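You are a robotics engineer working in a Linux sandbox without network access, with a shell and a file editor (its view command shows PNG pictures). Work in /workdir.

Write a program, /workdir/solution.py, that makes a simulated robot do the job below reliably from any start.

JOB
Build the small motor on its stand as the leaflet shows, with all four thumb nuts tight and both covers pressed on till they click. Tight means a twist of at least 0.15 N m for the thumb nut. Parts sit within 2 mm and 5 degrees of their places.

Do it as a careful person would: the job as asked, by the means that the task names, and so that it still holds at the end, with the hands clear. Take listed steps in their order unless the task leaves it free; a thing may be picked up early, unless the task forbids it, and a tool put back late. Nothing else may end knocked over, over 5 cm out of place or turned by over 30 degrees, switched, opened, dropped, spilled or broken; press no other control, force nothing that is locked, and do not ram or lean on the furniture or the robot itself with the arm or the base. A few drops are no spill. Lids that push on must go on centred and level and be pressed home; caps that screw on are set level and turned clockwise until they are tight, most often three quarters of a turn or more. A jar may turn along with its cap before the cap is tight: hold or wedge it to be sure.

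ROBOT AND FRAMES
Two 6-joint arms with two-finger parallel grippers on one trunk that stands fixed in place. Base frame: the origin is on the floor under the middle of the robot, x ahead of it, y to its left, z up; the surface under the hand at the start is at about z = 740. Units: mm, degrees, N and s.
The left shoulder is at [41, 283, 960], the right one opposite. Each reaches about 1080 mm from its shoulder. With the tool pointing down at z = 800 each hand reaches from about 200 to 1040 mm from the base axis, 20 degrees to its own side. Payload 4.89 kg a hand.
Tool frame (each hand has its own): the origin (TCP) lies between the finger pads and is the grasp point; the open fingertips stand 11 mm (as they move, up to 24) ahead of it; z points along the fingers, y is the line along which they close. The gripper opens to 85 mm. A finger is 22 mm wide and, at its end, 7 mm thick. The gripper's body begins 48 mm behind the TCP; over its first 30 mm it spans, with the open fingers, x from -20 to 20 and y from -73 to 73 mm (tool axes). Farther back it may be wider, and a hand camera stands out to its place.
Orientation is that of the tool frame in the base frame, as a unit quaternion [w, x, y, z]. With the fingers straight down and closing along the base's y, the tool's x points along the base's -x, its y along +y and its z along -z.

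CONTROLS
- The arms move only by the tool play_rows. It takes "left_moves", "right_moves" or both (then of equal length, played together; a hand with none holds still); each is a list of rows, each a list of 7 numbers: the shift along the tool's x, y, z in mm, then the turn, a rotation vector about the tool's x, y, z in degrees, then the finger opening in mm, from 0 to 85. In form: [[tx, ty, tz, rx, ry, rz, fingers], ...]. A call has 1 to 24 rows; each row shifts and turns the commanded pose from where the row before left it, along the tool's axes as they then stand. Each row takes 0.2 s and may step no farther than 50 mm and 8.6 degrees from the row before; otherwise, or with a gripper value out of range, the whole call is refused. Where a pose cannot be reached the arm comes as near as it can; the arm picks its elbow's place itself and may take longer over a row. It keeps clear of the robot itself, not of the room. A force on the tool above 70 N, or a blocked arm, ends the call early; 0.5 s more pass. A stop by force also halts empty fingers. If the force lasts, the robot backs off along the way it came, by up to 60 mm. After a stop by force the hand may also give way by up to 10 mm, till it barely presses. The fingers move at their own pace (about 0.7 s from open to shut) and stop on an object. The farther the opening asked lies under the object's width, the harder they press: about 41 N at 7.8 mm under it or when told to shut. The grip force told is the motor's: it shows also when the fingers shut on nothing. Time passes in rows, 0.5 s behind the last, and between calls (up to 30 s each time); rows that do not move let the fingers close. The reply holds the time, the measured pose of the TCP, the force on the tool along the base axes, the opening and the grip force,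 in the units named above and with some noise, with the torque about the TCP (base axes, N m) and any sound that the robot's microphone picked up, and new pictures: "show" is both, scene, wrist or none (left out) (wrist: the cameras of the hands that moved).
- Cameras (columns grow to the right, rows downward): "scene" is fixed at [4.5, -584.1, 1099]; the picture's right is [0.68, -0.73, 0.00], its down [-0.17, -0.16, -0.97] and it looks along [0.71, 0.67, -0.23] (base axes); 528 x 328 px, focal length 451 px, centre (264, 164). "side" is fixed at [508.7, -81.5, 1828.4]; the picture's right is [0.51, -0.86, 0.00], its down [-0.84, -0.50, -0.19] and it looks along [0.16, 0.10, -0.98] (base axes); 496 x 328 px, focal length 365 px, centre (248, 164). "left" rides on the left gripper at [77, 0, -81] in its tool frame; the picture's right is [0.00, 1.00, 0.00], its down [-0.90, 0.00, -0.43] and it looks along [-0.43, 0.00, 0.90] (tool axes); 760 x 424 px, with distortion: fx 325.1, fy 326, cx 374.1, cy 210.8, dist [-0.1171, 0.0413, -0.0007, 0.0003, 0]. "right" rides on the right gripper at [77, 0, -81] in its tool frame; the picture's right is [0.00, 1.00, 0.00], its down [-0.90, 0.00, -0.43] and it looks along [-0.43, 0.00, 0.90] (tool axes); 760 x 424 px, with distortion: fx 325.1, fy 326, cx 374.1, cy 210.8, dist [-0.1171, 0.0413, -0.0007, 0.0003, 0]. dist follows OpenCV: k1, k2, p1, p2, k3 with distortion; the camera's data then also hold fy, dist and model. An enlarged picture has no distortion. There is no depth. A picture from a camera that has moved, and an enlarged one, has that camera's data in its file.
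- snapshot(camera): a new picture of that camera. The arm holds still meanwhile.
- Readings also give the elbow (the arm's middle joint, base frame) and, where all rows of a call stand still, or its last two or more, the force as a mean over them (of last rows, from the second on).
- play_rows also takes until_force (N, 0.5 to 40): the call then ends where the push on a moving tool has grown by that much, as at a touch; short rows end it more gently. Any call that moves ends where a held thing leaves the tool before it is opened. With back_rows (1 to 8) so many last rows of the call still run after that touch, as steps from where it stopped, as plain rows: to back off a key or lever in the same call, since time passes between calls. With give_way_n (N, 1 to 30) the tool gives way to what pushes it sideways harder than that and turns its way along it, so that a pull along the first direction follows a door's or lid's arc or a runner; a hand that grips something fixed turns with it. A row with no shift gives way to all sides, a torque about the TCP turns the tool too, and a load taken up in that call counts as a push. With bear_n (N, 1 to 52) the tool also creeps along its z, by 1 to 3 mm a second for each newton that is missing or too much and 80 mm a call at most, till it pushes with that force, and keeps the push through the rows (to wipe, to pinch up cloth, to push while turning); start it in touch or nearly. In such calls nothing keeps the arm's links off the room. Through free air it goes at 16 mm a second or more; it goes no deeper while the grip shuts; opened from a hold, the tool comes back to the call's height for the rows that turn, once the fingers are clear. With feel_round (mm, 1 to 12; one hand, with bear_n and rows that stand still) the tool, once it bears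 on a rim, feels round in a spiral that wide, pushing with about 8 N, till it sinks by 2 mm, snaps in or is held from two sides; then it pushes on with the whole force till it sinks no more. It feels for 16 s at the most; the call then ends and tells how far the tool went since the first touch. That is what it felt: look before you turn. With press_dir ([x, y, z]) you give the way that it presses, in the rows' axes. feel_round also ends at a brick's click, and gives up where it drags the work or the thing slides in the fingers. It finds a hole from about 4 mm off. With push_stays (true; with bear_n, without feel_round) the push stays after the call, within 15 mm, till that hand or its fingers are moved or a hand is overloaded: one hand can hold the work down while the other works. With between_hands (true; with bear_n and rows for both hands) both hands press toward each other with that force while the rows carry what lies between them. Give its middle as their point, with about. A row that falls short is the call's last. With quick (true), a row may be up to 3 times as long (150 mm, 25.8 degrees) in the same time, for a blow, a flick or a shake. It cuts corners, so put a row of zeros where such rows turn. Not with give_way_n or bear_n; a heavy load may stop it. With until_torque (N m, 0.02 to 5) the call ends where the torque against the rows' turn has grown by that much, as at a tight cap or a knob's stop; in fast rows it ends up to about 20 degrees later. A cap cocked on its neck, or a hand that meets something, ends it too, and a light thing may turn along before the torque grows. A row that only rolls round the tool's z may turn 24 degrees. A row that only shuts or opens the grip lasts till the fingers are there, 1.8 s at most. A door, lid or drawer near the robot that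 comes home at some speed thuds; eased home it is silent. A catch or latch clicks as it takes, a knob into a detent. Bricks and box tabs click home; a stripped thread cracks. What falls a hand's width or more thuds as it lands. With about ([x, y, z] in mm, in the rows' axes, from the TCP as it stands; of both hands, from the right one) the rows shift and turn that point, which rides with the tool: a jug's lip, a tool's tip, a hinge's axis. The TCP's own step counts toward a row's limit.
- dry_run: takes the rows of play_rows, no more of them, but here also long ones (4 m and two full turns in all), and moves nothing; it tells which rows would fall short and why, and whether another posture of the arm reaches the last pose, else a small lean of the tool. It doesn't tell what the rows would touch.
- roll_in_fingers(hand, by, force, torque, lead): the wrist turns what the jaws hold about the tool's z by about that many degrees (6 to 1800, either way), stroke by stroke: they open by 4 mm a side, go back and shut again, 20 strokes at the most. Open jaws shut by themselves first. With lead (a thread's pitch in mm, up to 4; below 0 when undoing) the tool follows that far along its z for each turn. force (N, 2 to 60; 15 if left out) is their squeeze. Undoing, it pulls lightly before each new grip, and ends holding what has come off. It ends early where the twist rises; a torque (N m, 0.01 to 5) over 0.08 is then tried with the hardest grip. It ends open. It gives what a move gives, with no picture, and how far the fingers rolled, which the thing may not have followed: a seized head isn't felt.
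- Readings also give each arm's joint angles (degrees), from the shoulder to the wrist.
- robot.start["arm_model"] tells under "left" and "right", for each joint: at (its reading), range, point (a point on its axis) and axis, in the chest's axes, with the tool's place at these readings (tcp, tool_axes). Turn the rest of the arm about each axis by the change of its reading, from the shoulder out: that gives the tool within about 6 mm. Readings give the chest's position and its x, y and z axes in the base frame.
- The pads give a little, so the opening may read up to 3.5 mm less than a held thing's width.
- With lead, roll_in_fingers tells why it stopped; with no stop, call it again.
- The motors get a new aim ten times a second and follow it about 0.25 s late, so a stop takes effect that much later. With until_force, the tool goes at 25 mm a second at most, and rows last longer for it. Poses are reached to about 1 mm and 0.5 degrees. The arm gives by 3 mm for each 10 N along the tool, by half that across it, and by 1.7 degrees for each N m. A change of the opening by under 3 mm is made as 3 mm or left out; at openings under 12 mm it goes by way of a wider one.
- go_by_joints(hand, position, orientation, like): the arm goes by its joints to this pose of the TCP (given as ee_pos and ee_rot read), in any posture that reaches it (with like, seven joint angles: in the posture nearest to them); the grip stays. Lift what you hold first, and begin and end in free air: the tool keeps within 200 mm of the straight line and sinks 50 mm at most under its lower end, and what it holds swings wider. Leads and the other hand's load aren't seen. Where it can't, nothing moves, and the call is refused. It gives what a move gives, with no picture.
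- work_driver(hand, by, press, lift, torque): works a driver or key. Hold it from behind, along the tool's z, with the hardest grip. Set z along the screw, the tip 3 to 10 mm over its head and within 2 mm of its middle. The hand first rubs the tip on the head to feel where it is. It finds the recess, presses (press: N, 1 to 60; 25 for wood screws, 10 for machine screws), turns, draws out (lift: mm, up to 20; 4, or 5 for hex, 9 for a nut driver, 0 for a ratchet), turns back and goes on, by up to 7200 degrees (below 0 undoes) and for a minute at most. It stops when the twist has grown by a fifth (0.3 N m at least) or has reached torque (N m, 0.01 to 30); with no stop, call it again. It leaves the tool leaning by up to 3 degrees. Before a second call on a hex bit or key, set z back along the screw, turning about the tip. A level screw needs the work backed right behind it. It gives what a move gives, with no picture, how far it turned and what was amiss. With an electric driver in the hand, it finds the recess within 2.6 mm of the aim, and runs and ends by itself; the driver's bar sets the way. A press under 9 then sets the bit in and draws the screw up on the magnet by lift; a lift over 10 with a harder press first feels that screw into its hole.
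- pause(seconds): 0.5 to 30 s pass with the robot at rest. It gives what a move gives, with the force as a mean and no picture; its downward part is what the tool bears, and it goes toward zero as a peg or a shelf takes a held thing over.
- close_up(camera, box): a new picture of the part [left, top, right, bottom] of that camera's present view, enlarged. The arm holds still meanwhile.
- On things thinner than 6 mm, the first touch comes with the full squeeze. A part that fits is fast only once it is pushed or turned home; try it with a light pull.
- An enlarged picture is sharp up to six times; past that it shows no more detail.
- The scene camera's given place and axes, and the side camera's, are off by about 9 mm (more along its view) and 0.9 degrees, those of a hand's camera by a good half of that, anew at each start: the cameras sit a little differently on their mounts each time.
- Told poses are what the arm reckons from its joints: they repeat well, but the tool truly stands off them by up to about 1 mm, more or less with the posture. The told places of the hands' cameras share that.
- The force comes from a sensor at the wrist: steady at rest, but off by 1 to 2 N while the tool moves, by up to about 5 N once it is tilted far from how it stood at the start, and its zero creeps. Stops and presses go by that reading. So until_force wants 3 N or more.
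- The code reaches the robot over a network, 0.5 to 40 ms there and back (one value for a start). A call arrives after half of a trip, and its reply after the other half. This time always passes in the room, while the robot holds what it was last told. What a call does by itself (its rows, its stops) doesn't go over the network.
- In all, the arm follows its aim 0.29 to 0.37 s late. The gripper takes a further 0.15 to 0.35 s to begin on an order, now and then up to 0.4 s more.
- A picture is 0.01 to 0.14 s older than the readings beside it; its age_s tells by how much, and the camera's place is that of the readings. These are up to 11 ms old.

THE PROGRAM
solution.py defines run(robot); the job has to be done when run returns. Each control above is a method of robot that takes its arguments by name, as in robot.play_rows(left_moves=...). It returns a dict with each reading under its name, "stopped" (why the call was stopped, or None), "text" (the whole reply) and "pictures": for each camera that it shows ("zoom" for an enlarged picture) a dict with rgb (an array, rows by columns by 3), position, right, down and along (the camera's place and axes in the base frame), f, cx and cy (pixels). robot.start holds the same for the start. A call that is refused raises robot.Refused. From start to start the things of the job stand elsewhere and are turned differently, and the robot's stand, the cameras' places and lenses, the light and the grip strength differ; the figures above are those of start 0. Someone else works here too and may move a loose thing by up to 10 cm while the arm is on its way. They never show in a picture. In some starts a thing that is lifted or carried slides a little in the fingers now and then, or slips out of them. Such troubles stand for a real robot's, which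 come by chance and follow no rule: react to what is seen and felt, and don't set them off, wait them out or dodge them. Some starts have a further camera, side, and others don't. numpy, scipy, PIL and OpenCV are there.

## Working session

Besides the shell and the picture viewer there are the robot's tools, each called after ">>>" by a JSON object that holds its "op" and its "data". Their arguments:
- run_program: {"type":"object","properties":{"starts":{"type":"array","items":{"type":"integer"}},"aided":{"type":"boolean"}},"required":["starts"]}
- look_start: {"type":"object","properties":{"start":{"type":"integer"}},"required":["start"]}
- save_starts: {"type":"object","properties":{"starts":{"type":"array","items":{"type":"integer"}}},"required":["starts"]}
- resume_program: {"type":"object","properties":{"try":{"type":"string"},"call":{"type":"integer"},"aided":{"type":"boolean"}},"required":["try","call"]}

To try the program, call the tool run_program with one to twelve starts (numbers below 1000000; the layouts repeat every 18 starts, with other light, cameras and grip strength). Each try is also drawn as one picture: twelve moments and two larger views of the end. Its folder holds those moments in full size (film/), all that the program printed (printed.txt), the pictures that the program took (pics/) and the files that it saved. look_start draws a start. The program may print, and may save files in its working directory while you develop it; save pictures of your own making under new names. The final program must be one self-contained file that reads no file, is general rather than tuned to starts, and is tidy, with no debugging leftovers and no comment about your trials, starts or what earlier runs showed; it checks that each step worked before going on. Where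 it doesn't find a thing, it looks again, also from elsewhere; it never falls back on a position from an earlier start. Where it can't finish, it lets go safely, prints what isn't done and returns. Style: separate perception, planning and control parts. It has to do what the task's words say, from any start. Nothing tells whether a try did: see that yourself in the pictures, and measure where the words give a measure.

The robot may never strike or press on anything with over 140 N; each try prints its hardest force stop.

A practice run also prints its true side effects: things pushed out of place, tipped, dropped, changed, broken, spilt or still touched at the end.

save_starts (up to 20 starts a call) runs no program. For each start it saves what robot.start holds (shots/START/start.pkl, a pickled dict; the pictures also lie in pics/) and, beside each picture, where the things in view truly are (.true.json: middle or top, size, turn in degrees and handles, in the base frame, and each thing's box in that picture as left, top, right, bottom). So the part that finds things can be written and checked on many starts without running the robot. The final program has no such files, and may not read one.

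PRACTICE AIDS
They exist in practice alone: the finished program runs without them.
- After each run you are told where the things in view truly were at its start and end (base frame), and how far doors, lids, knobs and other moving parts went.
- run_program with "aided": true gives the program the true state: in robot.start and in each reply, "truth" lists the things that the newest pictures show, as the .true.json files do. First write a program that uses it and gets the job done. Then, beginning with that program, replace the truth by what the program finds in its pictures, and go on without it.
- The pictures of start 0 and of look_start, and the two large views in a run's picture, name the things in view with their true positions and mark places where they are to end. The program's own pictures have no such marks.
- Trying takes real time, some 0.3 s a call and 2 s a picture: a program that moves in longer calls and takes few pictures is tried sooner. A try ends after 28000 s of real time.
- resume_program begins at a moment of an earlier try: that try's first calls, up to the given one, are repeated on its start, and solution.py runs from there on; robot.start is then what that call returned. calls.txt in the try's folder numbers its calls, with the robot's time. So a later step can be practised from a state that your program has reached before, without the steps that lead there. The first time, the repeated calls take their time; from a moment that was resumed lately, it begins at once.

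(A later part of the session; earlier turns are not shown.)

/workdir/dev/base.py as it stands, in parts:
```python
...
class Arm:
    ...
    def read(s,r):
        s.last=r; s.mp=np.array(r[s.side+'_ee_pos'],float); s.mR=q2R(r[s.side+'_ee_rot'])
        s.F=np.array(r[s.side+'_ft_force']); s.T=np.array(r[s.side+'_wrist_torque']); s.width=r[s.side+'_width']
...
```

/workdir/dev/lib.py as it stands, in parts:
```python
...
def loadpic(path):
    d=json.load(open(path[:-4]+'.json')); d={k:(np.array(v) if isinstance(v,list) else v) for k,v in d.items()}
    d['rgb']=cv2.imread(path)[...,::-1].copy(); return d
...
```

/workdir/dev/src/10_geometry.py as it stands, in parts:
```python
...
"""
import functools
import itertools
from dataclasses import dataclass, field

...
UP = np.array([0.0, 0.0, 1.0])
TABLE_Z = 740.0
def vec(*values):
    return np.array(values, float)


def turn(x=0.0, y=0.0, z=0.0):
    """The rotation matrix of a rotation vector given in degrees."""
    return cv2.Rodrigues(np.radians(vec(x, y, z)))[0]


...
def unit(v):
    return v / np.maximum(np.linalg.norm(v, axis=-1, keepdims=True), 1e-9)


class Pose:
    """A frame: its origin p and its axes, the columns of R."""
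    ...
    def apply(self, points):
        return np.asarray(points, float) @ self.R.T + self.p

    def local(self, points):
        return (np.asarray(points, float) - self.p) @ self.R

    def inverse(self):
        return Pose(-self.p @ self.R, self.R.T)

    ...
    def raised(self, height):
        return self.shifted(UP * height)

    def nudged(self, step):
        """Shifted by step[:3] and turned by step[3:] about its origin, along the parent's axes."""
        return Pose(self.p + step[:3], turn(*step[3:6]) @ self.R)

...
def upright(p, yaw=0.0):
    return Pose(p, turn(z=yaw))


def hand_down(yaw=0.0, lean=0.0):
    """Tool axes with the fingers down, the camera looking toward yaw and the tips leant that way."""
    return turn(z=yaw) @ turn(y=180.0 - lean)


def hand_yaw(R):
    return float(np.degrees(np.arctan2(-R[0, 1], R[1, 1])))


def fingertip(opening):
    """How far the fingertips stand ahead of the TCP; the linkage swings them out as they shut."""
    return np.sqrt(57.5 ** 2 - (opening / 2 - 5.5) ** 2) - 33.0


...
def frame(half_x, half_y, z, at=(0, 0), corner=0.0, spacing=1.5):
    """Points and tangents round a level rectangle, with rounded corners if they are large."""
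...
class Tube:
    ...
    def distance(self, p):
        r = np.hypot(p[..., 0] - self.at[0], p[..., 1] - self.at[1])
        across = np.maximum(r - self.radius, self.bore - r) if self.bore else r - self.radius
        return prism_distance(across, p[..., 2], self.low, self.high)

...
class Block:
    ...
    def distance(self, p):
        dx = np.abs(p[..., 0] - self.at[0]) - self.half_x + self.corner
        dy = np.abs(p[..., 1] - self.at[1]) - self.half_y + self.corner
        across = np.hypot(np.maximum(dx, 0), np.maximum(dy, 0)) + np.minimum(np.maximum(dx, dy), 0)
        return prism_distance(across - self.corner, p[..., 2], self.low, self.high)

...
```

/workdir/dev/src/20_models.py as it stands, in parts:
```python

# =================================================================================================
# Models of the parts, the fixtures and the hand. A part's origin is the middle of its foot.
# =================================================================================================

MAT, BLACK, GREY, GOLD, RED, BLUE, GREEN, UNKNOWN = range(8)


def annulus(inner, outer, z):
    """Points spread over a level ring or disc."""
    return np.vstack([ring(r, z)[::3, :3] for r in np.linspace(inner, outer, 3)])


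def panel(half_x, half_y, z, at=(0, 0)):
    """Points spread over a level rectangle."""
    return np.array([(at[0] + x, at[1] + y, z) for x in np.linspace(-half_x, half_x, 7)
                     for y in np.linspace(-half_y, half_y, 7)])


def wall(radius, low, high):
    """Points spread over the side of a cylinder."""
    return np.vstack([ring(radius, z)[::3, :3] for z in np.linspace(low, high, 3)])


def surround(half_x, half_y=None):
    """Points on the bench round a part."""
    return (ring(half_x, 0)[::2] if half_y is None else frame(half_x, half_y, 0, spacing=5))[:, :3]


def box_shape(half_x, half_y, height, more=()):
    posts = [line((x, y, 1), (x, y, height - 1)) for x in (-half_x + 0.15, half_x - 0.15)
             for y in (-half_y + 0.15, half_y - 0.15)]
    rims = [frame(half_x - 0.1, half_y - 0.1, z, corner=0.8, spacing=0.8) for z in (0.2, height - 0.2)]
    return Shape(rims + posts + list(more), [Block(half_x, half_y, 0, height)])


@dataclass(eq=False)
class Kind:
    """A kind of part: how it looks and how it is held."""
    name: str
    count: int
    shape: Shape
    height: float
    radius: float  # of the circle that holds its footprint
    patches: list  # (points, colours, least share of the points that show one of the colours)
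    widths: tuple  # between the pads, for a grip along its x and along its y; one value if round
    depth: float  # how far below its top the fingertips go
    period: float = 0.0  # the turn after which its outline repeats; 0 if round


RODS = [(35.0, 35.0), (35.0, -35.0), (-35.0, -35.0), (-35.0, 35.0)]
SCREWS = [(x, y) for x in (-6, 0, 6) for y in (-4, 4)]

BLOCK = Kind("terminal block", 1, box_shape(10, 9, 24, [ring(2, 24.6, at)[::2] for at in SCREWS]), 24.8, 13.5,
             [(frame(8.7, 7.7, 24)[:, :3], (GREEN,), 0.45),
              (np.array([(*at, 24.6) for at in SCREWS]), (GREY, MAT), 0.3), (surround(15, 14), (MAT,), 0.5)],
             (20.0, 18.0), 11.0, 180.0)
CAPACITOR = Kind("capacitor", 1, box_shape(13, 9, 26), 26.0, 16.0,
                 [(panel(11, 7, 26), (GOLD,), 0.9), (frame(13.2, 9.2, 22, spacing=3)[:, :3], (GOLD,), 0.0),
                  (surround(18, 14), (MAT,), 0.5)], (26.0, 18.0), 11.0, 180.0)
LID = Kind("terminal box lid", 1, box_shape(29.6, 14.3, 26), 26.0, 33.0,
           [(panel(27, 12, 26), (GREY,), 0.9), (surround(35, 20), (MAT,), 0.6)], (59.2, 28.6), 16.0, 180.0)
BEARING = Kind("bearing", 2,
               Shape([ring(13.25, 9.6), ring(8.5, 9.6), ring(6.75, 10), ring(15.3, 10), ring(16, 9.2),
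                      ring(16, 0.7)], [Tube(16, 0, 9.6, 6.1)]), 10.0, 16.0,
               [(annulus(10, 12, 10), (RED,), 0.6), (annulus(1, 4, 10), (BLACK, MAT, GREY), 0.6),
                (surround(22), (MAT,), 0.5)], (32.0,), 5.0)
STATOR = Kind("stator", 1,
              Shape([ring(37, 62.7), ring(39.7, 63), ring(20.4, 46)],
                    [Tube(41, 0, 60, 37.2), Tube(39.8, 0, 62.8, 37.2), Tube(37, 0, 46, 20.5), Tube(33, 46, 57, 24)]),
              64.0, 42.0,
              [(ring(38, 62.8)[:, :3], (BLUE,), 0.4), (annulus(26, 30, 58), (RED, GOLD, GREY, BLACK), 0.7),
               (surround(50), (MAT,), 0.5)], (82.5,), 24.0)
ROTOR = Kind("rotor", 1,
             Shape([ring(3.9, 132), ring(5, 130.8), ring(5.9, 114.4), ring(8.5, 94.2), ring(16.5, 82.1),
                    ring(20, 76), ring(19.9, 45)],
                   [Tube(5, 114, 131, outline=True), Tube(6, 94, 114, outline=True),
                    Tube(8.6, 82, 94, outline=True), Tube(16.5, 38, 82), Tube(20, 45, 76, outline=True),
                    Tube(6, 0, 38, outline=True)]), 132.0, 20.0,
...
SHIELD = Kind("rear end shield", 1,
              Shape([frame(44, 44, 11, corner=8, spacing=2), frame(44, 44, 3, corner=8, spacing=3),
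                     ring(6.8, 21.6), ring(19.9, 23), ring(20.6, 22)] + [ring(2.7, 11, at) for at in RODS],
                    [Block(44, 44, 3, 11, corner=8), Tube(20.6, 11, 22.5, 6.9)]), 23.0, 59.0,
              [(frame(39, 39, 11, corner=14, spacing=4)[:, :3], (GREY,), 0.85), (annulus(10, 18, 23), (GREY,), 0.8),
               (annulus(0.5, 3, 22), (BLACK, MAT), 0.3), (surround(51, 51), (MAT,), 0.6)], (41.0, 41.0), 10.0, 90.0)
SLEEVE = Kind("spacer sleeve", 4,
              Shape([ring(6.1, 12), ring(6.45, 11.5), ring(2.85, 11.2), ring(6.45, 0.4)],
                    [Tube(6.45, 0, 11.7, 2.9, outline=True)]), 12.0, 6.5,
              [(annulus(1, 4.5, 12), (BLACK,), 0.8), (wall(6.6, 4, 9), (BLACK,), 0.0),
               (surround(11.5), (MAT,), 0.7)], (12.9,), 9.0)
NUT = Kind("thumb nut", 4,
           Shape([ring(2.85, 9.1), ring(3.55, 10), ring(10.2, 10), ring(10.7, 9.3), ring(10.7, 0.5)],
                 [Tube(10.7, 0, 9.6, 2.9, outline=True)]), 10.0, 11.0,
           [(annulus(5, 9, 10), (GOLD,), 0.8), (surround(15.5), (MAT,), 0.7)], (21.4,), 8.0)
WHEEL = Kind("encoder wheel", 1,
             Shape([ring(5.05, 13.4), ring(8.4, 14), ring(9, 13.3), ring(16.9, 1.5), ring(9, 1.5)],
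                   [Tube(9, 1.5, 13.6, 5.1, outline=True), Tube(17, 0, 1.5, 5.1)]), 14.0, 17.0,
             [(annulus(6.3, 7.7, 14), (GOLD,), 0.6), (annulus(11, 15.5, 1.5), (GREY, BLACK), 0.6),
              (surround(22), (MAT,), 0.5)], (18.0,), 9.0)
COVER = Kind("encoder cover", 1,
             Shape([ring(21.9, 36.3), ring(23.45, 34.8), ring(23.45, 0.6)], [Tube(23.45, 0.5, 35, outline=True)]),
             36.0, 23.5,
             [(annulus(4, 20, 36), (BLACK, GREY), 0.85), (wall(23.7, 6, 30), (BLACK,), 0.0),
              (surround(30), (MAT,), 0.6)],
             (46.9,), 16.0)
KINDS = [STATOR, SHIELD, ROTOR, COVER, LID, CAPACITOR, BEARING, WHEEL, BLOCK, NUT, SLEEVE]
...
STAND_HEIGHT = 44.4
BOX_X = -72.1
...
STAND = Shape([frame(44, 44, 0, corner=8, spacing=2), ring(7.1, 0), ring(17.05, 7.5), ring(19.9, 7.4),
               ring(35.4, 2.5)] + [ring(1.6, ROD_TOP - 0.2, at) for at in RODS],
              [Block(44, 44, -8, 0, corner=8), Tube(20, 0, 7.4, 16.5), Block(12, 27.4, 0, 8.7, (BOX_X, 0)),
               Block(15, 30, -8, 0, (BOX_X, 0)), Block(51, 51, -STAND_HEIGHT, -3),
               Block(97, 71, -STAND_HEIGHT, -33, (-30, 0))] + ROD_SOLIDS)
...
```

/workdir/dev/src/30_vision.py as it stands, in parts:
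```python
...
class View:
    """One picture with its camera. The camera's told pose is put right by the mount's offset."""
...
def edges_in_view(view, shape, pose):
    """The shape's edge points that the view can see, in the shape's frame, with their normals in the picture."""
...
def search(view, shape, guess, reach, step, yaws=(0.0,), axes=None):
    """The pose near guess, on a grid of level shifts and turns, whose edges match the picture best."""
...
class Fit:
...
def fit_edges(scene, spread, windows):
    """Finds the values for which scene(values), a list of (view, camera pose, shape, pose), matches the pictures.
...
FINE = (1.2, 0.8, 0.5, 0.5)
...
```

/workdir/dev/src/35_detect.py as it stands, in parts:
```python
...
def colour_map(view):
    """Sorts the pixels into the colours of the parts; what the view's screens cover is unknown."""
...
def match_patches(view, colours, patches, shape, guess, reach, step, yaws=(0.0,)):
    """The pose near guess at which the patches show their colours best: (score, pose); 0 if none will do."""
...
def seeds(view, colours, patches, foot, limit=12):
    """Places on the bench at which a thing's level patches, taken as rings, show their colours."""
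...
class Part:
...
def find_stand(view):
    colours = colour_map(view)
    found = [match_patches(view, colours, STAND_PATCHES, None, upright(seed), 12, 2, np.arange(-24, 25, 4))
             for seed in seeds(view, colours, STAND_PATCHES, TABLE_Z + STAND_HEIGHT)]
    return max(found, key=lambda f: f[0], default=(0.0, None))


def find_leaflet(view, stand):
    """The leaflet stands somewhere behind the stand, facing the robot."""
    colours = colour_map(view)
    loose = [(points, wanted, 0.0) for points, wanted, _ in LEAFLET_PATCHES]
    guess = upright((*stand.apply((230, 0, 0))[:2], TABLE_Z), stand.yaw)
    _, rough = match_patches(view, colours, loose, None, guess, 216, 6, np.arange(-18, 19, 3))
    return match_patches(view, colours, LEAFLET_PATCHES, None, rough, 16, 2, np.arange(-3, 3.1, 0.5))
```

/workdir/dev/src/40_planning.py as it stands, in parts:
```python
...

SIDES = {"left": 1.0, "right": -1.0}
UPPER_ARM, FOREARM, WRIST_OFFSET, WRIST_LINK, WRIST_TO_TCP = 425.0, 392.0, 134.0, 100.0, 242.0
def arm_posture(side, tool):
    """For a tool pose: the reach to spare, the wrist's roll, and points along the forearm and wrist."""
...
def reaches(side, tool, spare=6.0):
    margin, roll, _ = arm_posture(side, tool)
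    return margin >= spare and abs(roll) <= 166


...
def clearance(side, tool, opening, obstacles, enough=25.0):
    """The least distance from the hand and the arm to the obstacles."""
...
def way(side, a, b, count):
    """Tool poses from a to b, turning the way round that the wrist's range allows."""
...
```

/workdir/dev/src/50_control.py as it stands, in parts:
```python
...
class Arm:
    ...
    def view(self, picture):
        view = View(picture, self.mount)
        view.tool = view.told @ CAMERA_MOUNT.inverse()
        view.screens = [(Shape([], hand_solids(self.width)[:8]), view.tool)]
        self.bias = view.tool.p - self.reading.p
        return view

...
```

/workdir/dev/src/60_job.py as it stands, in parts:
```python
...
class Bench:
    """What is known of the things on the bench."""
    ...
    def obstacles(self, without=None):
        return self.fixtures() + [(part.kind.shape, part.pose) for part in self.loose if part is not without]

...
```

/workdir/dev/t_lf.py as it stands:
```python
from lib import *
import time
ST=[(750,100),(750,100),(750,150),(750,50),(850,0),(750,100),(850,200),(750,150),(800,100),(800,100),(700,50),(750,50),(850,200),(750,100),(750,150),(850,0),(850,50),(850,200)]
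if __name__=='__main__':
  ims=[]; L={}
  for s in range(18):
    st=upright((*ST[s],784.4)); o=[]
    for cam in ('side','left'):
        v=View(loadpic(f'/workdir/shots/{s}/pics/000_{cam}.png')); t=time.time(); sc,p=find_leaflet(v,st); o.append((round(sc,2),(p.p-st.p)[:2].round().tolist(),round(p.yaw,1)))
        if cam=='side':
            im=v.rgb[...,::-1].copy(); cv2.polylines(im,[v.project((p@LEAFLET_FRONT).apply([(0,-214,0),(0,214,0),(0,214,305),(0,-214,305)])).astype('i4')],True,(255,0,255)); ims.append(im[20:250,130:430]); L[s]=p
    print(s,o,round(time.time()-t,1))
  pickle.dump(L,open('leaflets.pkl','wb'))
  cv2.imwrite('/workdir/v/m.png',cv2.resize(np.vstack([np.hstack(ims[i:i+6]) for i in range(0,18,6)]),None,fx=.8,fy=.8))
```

View /workdir/v/m.png

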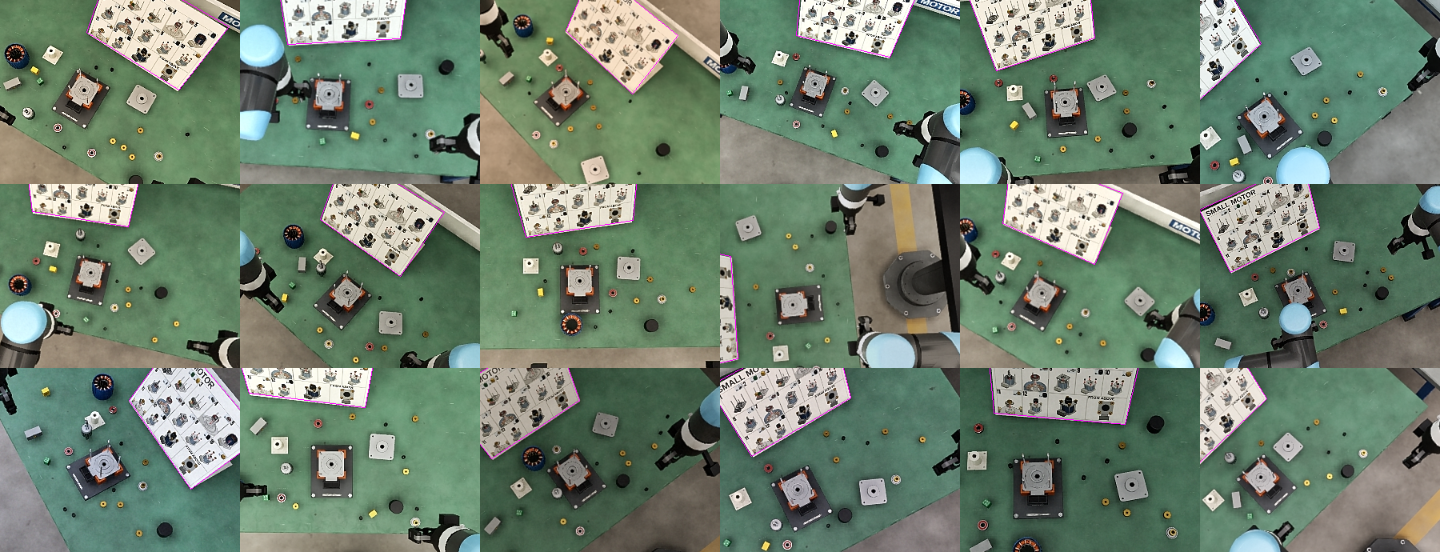

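```bash
cd /workdir/dev && python3 - <<'E'
p='src/35_detect.py'; s=open(p).read()
s=s.replace("guess, 216, 6,","guess, 162, 6,")
s+='''

# =================================================================================================
# Perception: close views of the motor and of a part in the hand
# =================================================================================================

def among(view, things):
    """The view, with these (shape, pose) standing in it as well."""
    other = copy.copy(view)
    other.screens = view.screens + list(things)
    return other


def fit_motor(view, fitted, guess, spread):
    """The stand's pose from the edges of the end shields; fitted are the seats that have their parts."""
    things = [(STAND, Pose())] + [(seat.kind.shape, seat.pose(Pose())) for seat in fitted]
    scene = []
    for shape, place in things:
        own = among(view, [(s, guess @ p) for s, p in things if p is not place])
        if shape in (STAND, SHIELD.shape) and len(edges_in_view(own, shape, guess @ place)[0]) > 20:
            scene.append((own, shape, place))
    if not scene:
        return Fit(np.zeros(6), 0.0, 0, guess)
    fit = fit_edges(lambda x: [(v, view.pose, shape, guess.nudged(x) @ place) for v, shape, place in scene],
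                    spread, (3.0, 2.0) + FINE)
    fit.pose = guess.nudged(fit.values)
    return fit


def fit_in_hand(view, kind, held, tip, spread):
    """Refines a part's pose in the tool frame; it turns about a point between the pads, tip mm ahead of the TCP."""
    pivot = Pose((0, 0, tip))
    fit = fit_edges(lambda x: [(view, view.pose, kind.shape, view.tool @ pivot.nudged(x) @ pivot.inverse() @ held)],
                    spread, (2.0,) + FINE)
    fit.pose = pivot.nudged(fit.values) @ pivot.inverse() @ held
    return fit


def search_in_hand(view, kind, held, tip):
    """A part's pose in the tool frame after it has slid or swung between the pads."""
    pivot, found = Pose((0, 0, tip)), []
    for swing in np.arange(-24, 25, min(6.0, 150 / kind.height)):
        guess = view.tool @ pivot.nudged(vec(0, 0, 0, 0, swing, 0)) @ pivot.inverse() @ held
        pose, score = search(view, kind.shape, guess, 10, 1.25, axes=view.tool.R.T[::2])
        found.append((score - abs(swing) / 2000, view.tool.inverse() @ pose))
    starts = [pose for _, pose in sorted(found, key=lambda f: -f[0])[:3]]
    fits = [fit_in_hand(view, kind, pose, tip, (1.5, 0.3, 1.5, 0.3, 3, 1.0 * bool(kind.period))) for pose in starts]
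    return max(fits, key=lambda fit: fit.support)
'''
open(p,'w').write(s)
p='src/10_geometry.py'; s=open(p).read()
s=s.replace("import functools\n","import copy\nimport functools\n").replace("from dataclasses import dataclass, field","from dataclasses import dataclass")
open(p,'w').write(s)
p='src/20_models.py'; s=open(p).read()
s=s.replace("(20.0, 18.0), 11.0, 180.0)","(20.0, 18.0), 17.0, 180.0)").replace("(26.0, 18.0), 11.0, 180.0)","(26.0, 18.0), 17.0, 180.0)").replace("(32.0,), 5.0)","(32.0,), 8.0)").replace("(18.0,), 9.0)","(18.0,), 10.0)").replace("(46.9,), 16.0)","(46.9,), 19.0)")
s=s.replace("    depth: float  # how far below its top the fingertips go","    depth: float  # how far below its top the fingertips go where there is room")
open(p,'w').write(s)

p='src/40_planning.py'; s=open(p).read()
a=s.index('@dataclass(eq=False)\nclass Seat'); b=s.index('SIDES = {')
s=s[:a]+'''@dataclass(eq=False)
class Seat:
    """A part's place in the stand's frame."""
    kind: Kind
    at: tuple
    entry: float  # how far above its place the part first meets the motor
    rest: float = 0.0  # how far above its place the fingers leave it
    firm: bool = True  # whether it is lowered till it bears; the terminal box would tip the loose shield
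    depth: float = np.inf  # how far below its top there is room for the fingertips
    yaw: float = 0.0

    def pose(self, stand):
        return stand @ upright(self.at, self.yaw)


CROSSWISE = [RODS[k] for k in (0, 2, 1, 3)]
SEATS = [Seat(BLOCK, (BOX_X, -14.3, -3.5), 12.3, 1.2, False, 11.0, -90.0),
         Seat(CAPACITOR, (BOX_X, 11.5, -3.5), 12.3, 1.2, False, 12.0, -90.0),
         Seat(LID, (BOX_X, 0, 0.5), 10.0, 4.5, False, yaw=-90.0),
         Seat(BEARING, (0, 0, 0), 7.5, 3.8, False, 5.0),
         Seat(STATOR, (0, 0, 0), 3.0),
         Seat(ROTOR, (0, 0, -30), 42.0),
         Seat(BEARING, (0, 0, 64.3), 38.0),
         Seat(SHIELD, (0, 0, 60.6), 32.5),
         *[Seat(SLEEVE, (*at, 71.6), 24.5) for at in CROSSWISE],
         *[Seat(NUT, (*at, 83.6), 12.5, 4.4) for at in CROSSWISE],
         Seat(WHEEL, (0, 0, 84.5), 18.0),
         Seat(COVER, (0, 0, 71.6), 12.5, 2.5)]

'''+s[b:]
a=s.index('@dataclass\nclass Grip')
s=s[:a]+'''@dataclass
class Grip:
    """A way to hold a part: the part's pose in the tool frame, and its width between the pads."""
    side: str
    lean: float
    held: Pose
    width: float
    depth: float

    @property
    def opening(self):
        return min(self.width + 14, 85.0)

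    def tool(self, part_pose):
        return part_pose @ self.held.inverse()


def make_grip(side, top, depth, width, yaw=0.0, lean=0.0, aside=0.0):
    """A grip from above on a thing as high as top, the hand turned by yaw against it and shifted aside."""
    R, offset = hand_down(yaw, lean), min(6.0, lean / 3) + aside
    height = top - depth + (11 - offset) * np.sin(np.radians(lean))
    return Grip(side, lean, Pose(UP * height - R @ vec(offset, 0, fingertip(width)), R).inverse(), width, depth)


def grips_on(kind, side, lean, depth):
    for yaw in (0, 90, 180, 270) if kind.period else (0,):
        width = kind.widths[0 if yaw % 180 or not kind.period else 1]
        for aside in (0.0, -4.0, 4.0) if kind in (BLOCK, CAPACITOR) else (0.0,):
            yield make_grip(side, kind.height, min(depth, kind.depth), width, yaw, lean, aside), abs(aside) / 2


CARRY_Z = 900.0  # a carried part's foot passes above all that stands on the bench
HOVER_Z = 928.0  # and so do an empty hand's tips, with its TCP at this height
LEANS = (0.0, 4.0, 8.0, 14.0, 22.0, 30.0, 36.0, 44.0)
ANY_YAW = np.arange(-165, 166, 15)


def lifted(part_pose, height=CARRY_Z):
    return part_pose.raised(max(height - part_pose.p[2], 12.0))


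def stance_cost(grip, part_pose, obstacles, opening, least=2.0):
    """How awkward it is to hold a part at this pose, coming from above; None if it can't be done."""
    low, high = grip.tool(part_pose), grip.tool(lifted(part_pose))
    if not (reaches(grip.side, low) and reaches(grip.side, high, 3.0)):
        return None
    room = clearance(grip.side, low, opening, obstacles)
    if room >= least:
        room = min(room, clearance(grip.side, high, opening, obstacles) + 10)
    if room < least:
        return None
    return 60 / (room + 1) + abs(hand_yaw(low.R)) / 45 + 30 / (arm_posture(grip.side, low)[0] + 5)


def best_stance(grip, part_pose, yaws, obstacles, opening):
    """Of the part's pose turned by each of the yaws, the least awkward: (cost, pose), or None."""
    best, poses = None, [part_pose.nudged(vec(0, 0, 0, 0, 0, yaw)) for yaw in yaws]
    for pose in sorted(poses, key=lambda p: abs(hand_yaw(grip.tool(p).R))):
        if best is None or abs(hand_yaw(grip.tool(pose).R)) / 45 + 2.3 < best[0]:
            cost = stance_cost(grip, pose, obstacles, opening)
            if cost is not None and (best is None or cost < best[0]):
                best = (cost, pose)
    return best


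@dataclass
class Plan:
    """One hand takes a part from source to goal; a round part counts as turned so as to suit the grip."""
    part: Part
    grip: Grip
    source: Pose
    goal: Pose
    cost: float


def plan_carry(part, goal, goal_yaws, obstacles, depth=np.inf, leans=LEANS):
    """The best way for one hand to take a part to the goal, turned by one of goal_yaws; None if there is none."""
    best, source_yaws = None, (0.0,) if part.kind.period else ANY_YAW - part.pose.yaw
    for lean, side in itertools.product(leans, SIDES):
        if best is not None and lean / 2 + 4.6 > best.cost:
            break
        for grip, penalty in grips_on(part.kind, side, lean, depth):
            end = best_stance(grip, goal, goal_yaws, obstacles, min(grip.width + 8, 85))
            start = end and best_stance(grip, part.pose, source_yaws, obstacles, grip.opening)
            if start:
                cost = start[0] + end[0] + lean / 2 + penalty
                path = way(side, grip.tool(lifted(start[1])), grip.tool(lifted(end[1])), 8)
                if (best is None or cost < best.cost) and all(reaches(side, pose, 1.0) for pose in path):
                    best = Plan(part, grip, start[1], end[1], cost)
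    return best


def plan_fitting(part, seat, stand, obstacles, leans=LEANS):
    yaws = np.arange(0, 360, seat.kind.period) if seat.kind.period else ANY_YAW
    return plan_carry(part, seat.pose(stand).raised(seat.rest), yaws, obstacles, seat.depth, leans)


def free_spots(kind, near, stand, obstacles, count=6):
    """Places on the bench with room for a part and for the fingers round it, the handiest first."""
    points = np.array([stand.apply((x, y, 8 - STAND_HEIGHT)) for x in range(-170, 81, 10)
                       for y in range(-380, 381, 10)])
    room = np.min([shape.distance(pose.local(points + UP * z)) for shape, pose in obstacles for z in (0, 45)], 0)
    room -= kind.radius
    merit = np.minimum(room, 70) - np.linalg.norm((points - near)[:, :2], axis=1) / 6
    spots = []
    for k in np.argsort(-merit):
        if room[k] > 25 and len(spots) < count and all(np.linalg.norm(points[k] - spot) > 55 for spot in spots):
            spots.append(points[k])
    return [upright((*spot[:2], stand.p[2] - STAND_HEIGHT)) for spot in spots]


def plan_relay(part, seat, stand, obstacles):
    """A way to bring a part to a place on the bench from which an upright hand can fit it; or None."""
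    best = None
    for spot in free_spots(part.kind, vec(680, 0, TABLE_Z), stand, obstacles):
        first = plan_carry(part, spot, ANY_YAW[1::2], obstacles)
        second = first and plan_fitting(Part(part.kind, first.goal), seat, stand, obstacles, LEANS[:4])
        if second:
            first.cost += second.cost
            if best is not None:
                return min(best, first, key=lambda plan: plan.cost)
            best = first
    return best


def plan_press(top, sides, obstacles):
    """The grip of shut fingers on a top face, and the face's pose turned to suit it; None if out of reach."""
    for lean, side in itertools.product(LEANS[:4], sides):
        grip = make_grip(side, 0.0, 0.0, 0.0, 0.0, lean)
        stance = best_stance(grip, top, ANY_YAW, obstacles, 0.0)
        if stance:
            return grip, stance[1]
    return None


LID_POINT, RIM_POINT = vec(BOX_X, 0, 28.5), vec(18, 0, 7.5)


def lid_press_pose(stand, yaw, lean):
    """The wide-open hand with one fingertip on the lid and the other on the far rim of the bearing's seat."""
    span = RIM_POINT - LID_POINT
    R = turn(y=np.degrees(np.arctan2(-span[2], span[0]))) @ hand_down(yaw, lean)
    lift = 11 * abs(np.sin(np.radians(lean)))
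    return stand @ Pose(LID_POINT + 45.5 * unit(span) + UP * lift - R[:, 2] * fingertip(85.0), R)


def plan_lid_press(stand, sides):
    """(side, yaw, lean) for that press, or None."""
    for lean, side, way_round in itertools.product((0.0, 4.0, 8.0), sides, (-1, 1)):
        yaw, tip = 90 * way_round * SIDES[side], -lean * way_round
        tool = lid_press_pose(stand, yaw, tip)
        if reaches(side, tool, 8.0) and reaches(side, tool.raised(HOVER_Z - tool.p[2]), -25.0):
            return side, yaw, tip
    return None


@dataclass
class Stroke:
    """One clockwise swing of the hand about a nut's axis."""
    grip: Grip
    first: float
    last: float

    def poses(self, axis, step):
        """Tool poses from the first yaw to the last, at most step degrees apart."""
        yaws = np.linspace(self.first, self.last, int(np.ceil((self.first - self.last) / step)) + 1)
        return [self.grip.tool(upright(axis, yaw)) for yaw in yaws]


def plan_stroke(axis, sides, obstacles):
    """The longest swing about a seated nut; far from the robot the hand has to lean and swings less far."""
    best, best_merit = None, 0.0
    for lean, side in itertools.product((0.0, 5.0, 9.0, 14.0, 20.0), sides):
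        grip = make_grip(side, NUT.height, 7.5, NUT.widths[0], 0.0, lean)
        yaws = np.arange(162, -163, -9) - arm_posture(side, grip.tool(upright(axis)))[1]
        tools = [grip.tool(upright(axis, yaw)) for yaw in yaws]
        free = [reaches(side, tool, 4.0) and clearance(side, tool, grip.width + 9, obstacles) > 1.5 for tool in tools]
        for (run,) in ndimage.find_objects(ndimage.label(free)[0]):
            stroke = Stroke(grip, yaws[run.start], yaws[run.stop - 1])
            if stroke.first - stroke.last - 3 * lean > best_merit:
                best, best_merit = stroke, stroke.first - stroke.last - 3 * lean
        if best_merit > 200:
            break
    return best
'''
open(p,'w').write(s)
E
cat > t_plan.py <<'E'
from lib import *
import time
from t_lf import ST
NAMES={'ball bearing':BEARING,'finned stator':STATOR,'motor rotor':ROTOR,'rear end shield':SHIELD,'spacer sleeve':SLEEVE,'encoder wheel':WHEEL,'run capacitor':CAPACITOR,'terminal block':BLOCK,'thumb nut':NUT,'encoder cover':COVER,'terminal box lid':LID}
def layout(s):
    b=Bench(); b.stand=upright((*ST[s],784.4)); b.leaflet=pickle.load(open('/workdir/dev/leaflets.pkl','rb'))[s]; b.post=upright((ST[s][0]+70,ST[s][1]+190,740))
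    for f in glob.glob(f'/workdir/shots/{s}/pics/*.true.json'):
        for t in json.load(open(f))['things']:
            p=upright((*t['centre'][:2],740),t['yaw'])
            if not any(np.linalg.norm(q.pose.p-p.p)<5 for q in b.loose): b.loose.append(Part(NAMES[t['name']],p,1))
    v=View(loadpic(f'/workdir/shots/{s}/pics/000_side.png')); v.screens=b.obstacles()[:3]
    c=colour_map(v)
    for k in (LID,COVER):
        if not any(p.kind is k for p in b.loose):
            best=(0,None)
            for sd in seeds(v,c,k.patches,740,30):
                if min(np.linalg.norm((q.p-sd)[:2]) for _,q in b.obstacles())>45:
                    best=max(best,match_patches(v,c,k.patches,k.shape,upright(sd),10,2,np.arange(0,k.period or 1,10.)),key=lambda t:t[0])
            if best[0]: b.loose.append(Part(k,best[1],best[0]))
    return b
if __name__=='__main__':
  for s in map(int,sys.argv[1:]):
    b=layout(s); o=[]; t0=time.process_time()
    for seat in SEATS:
        parts=[p for p in b.loose if p.kind is seat.kind]
        plans=[q for q in (plan_fitting(p,seat,b.stand,b.obstacles(p)) for p in parts) if q]
        q=min(plans,key=lambda q:q.cost,default=None); n=seat.kind.name.split()[-1][:4]
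        if not parts: o.append(n+'?')
        elif q is None or q.grip.lean>14:
            r=plan_relay(q.part if q else parts[0],seat,b.stand,b.obstacles(q.part if q else parts[0]))
            o.append(f"{n}:{q and (q.grip.side[0]+str(int(q.grip.lean))+'/'+str(int(q.cost)))}>RELAY{r and (r.grip.side[0]+str(int(r.grip.lean))+'/'+str(int(r.cost)))}"); b.loose.remove(q.part if q else parts[0])
        else:
            b.loose.remove(q.part)
            if q.grip.lean or q.cost>25: o.append(f"{n}:{q.grip.side[0]}{int(q.grip.lean)}/{int(q.cost)}")
        if seat.kind is NUT:
            k=plan_stroke(seat.pose(b.stand).p,list(SIDES),b.obstacles()); o.append(f"[{k and (k.grip.side[0]+str(int(k.grip.lean))+':'+str(int(k.first-k.last)))}]")
        if seat.kind is COVER or seat is SEATS[3]:
            k=plan_press(seat.pose(b.stand).raised(seat.kind.height),list(SIDES),b.obstacles()); o.append(f"P{k and k[0].side[0]+str(int(k[0].lean))}")
        b.fitted.append(seat)
        if seat.kind is LID: o.append(str(plan_lid_press(b.stand,list(SIDES))))
    print(s,ST[s],' '.join(o),'t',round(time.process_time()-t0),flush=True)
E
(python3 t_plan.py 0 2 4 6 8 10 12 14 16 > /tmp/a.txt 2>&1 & python3 t_plan.py 1 3 5 7 9 11 13 15 17 > /tmp/b.txt 2>&1; wait); sort -n /tmp/a.txt /tmp/b.txt
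```

```text
0 (750, 100) ('left', -90.0, 0.0) bear:l4/20 Pl0 slee:l4/19 [l0:324] [l0:324] [l0:324] [l0:324] Pl0 t 30
1 (750, 100) ('left', -90.0, 0.0) bear:l4/20 Pl0 slee:r4/18 [l0:324] [l0:324] [l0:324] [l0:324] Pl0 t 27
2 (750, 150) ('left', -90.0, 0.0) bear:l4/20 Pl0 slee:r4/19 slee:r14/24 [l0:324] [l0:324] [l0:324] [l0:324] Pl0 t 28
3 (750, 50) lid:l14/22 ('left', -90.0, 0.0) bear:l4/20 Pl0 [l0:324] [l0:324] [l0:324] [l0:324] Pl0 t 31
4 (850, 0) ('left', -90.0, 8.0) bear:l8/24 Pl0 stat:l4/10 roto:l8/9 bear:l30/35>RELAYl30/40 shie:r4/12 slee:l4/20 slee:r4/20 nut:l4/11 [l9:153] [l0:324] nut:r4/11 [r9:153] [l0:324] cove:r4/9 Pl0 t 22
5 (750, 100) bloc:l0/30 capa:None>RELAYl8/35 ('left', -90.0, 0.0) bear:l4/21 Pl0 slee:l4/22 slee:l14/25 slee? [l0:324] [l0:324] [l0:324] [l0:324] Pl0 t 27
6 (850, 200) ('left', -90.0, 0.0) bear:l4/20 Pl0 roto:l22/16>RELAYl22/21 shie:r36/32>RELAYr36/34 slee:l4/19 slee:l14/25 [l0:324] [l0:324] [l0:324] nut:l4/10 [l0:324] cove:l22/19>RELAYr0/12 Pl0 t 22
7 (750, 150) ('left', -90.0, 0.0) bear:l4/20 Pl0 slee:r14/24 [l0:324] [l0:324] [l0:324] [l0:324] Pl0 t 25
8 (800, 100) bloc:l8/25 capa:None>RELAYNone lid:None>RELAYNone ('left', -90.0, 0.0) bear:l4/21 Pl0 roto:l22/16>RELAYl22/21 bear:l22/21>RELAYl22/26 shie:r4/12 slee:r22/28>RELAYr22/33 slee:None>RELAYNone [l0:324] [l0:324] nut:r8/12 [l0:324] nut:r36/27>RELAYr36/32 [l0:324] whee:r4/14 cove:r4/10 Pl0 t 52
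9 (800, 100) capa:None>RELAYl0/27 ('left', -90.0, 0.0) bear:l4/22 Pl0 shie:r8/14 slee:l22/29>RELAYl22/34 [l0:324] [l0:324] nut:r8/12 [l0:324] nut:r22/19>RELAYr22/24 [l0:324] Pl0 t 34
10 (700, 50) ('left', -90.0, 0.0) Pl0 [l0:324] [l0:324] [l0:324] [l0:324] Pl0 t 29
11 (750, 50) ('left', -90.0, 0.0) bear:l4/20 Pl0 slee? [l0:324] [l0:324] [l0:324] [l0:324] whee:l8/27 Pl0 t 25
12 (850, 200) ('left', -90.0, 0.0) bear:l4/21 Pl0 stat:l22/33>RELAYl22/23 bear:l14/15 slee:l4/21 slee:l8/28 [l0:324] [l0:324] nut:l4/11 [l0:324] nut:l22/24>RELAYl22/30 [l0:324] whee:l14/19 Pl0 t 24
13 (750, 100) ('left', -90.0, 0.0) bear:l4/20 Pl0 [l0:324] [l0:324] [l0:324] nut:l14/16 [l0:324] Pl0 t 27
14 (750, 150) ('left', -90.0, 0.0) bear:l4/20 Pl0 shie:r4/12 slee:l8/22 [l0:324] [l0:324] [l0:324] [l0:324] Pl0 t 26
15 (850, 0) ('left', -90.0, 8.0) bear:l4/22 Pl0 stat:l4/10 roto:l8/10 bear:l22/24>RELAYl22/30 shie:r4/11 slee:l4/20 slee:r4/20 nut:r14/15 [l9:153] [l0:324] nut:r4/11 [r9:153] nut:r22/18>RELAYr22/24 [l0:324] cove:r4/9 Pl0 t 23
16 (850, 50) ('left', -90.0, 0.0) bear:l4/20 Pl0 roto:l4/7 bear:l22/21>RELAYl22/26 shie:r8/13 slee:r22/28>RELAYr0/23 slee:r30/36>RELAYr30/41 slee:l30/48>RELAYl30/58 slee? nut:l4/11 [l0:324] [l0:324] nut:l8/13 [l14:144] nut:r8/12 [l0:324] whee:r8/16 cove:r22/18>RELAYr22/24 Pl0 t 25
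17 (850, 200) ('left', -90.0, 0.0) bear:l4/20 Pl0 roto:l22/16>RELAYl22/21 shie:l4/11 slee:l4/19 slee:l14/28 [l0:324] [l0:324] nut:l14/15 [l0:324] nut:l22/19>RELAYr0/13 [l0:324] cove:r30/24>RELAYr0/12 Pl0 t 20
```

```bash
cd /workdir/dev; python3 - <<'E'
from lib import *
from t_lf import ST
for s in range(18):
    o=[]
    for cam in ('side','left','right'):
        v=View(loadpic(f'/workdir/shots/{s}/pics/000_{cam}.png')); sc,p=find_stand(v); o.append((round(sc,2),p and p.p[:2].round().tolist(),p and round(p.yaw)))
    print(s,ST[s],o)
E
```

```text
0 (750, 100) [(0.96, [740.0, 101.0], -4), (0.91, [752.0, 106.0], 0), (0.95, [754.0, 106.0], 0)]
1 (750, 100) [(0.95, [756.0, 98.0], 0), (0.97, [755.0, 99.0], 0), (0.96, [748.0, 104.0], 0)]
2 (750, 150) [(0.9, [752.0, 155.0], 8), (0.97, [757.0, 146.0], 0), (0.91, [754.0, 156.0], 0)]
3 (750, 50) [(0.96, [740.0, 52.0], 0), (0.97, [752.0, 52.0], 0), (0.95, [749.0, 62.0], 0)]
4 (850, 0) [(0.97, [854.0, -12.0], 0), (0.0, [816.0, 710.0], 0), (0.0, [1080.0, -18.0], 0)]
5 (750, 100) [(0.96, [799.0, 99.0], 0), (0.95, [800.0, 103.0], 0), (0.84, [802.0, 120.0], 0)]
6 (850, 200) [(0.94, [858.0, 208.0], -4), (0.95, [848.0, 196.0], 0), (0.92, [852.0, 216.0], 0)]
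7 (750, 150) [(0.97, [744.0, 154.0], 0), (0.96, [743.0, 153.0], 0), (0.97, [738.0, 149.0], 0)]
8 (800, 100) [(0.97, [832.0, 101.0], -4), (0.95, [856.0, 100.0], 0), (0.0, [1050.0, 14.0], 0)]
9 (800, 100) [(0.86, [801.0, 112.0], 4), (0.93, [803.0, 108.0], 0), (0.78, [788.0, 96.0], 0)]
10 (700, 50) [(0.93, [697.0, 44.0], 0), (0.97, [691.0, 53.0], 0), (0.0, [1006.0, 130.0], 0)]
11 (750, 50) [(0.75, [764.0, 48.0], 4), (0.93, [760.0, 46.0], 0), (0.95, [748.0, 60.0], 0)]
12 (850, 200) [(0.98, [844.0, 202.0], 0), (0.0, [1170.0, 350.0], 0), (0.94, [854.0, 199.0], 0)]
13 (750, 100) [(0.99, [745.0, 107.0], 0), (0.97, [748.0, 100.0], 0), (0.95, [750.0, 101.0], 0)]
14 (750, 150) [(0.95, [753.0, 142.0], 0), (0.0, [800.0, -36.0], 0), (0.86, [741.0, 144.0], 0)]
15 (850, 0) [(0.96, [855.0, 5.0], 0), (0.95, [841.0, 0.0], -4), (0.96, [856.0, -4.0], 0)]
16 (850, 50) [(0.97, [854.0, 49.0], 0), (0.95, [848.0, 46.0], 0), (0.0, [1020.0, -118.0], 0)]
17 (850, 200) [(0.93, [852.0, 204.0], 4), (0.97, [840.0, 204.0], 0), (0.93, [864.0, 206.0], 0)]
```

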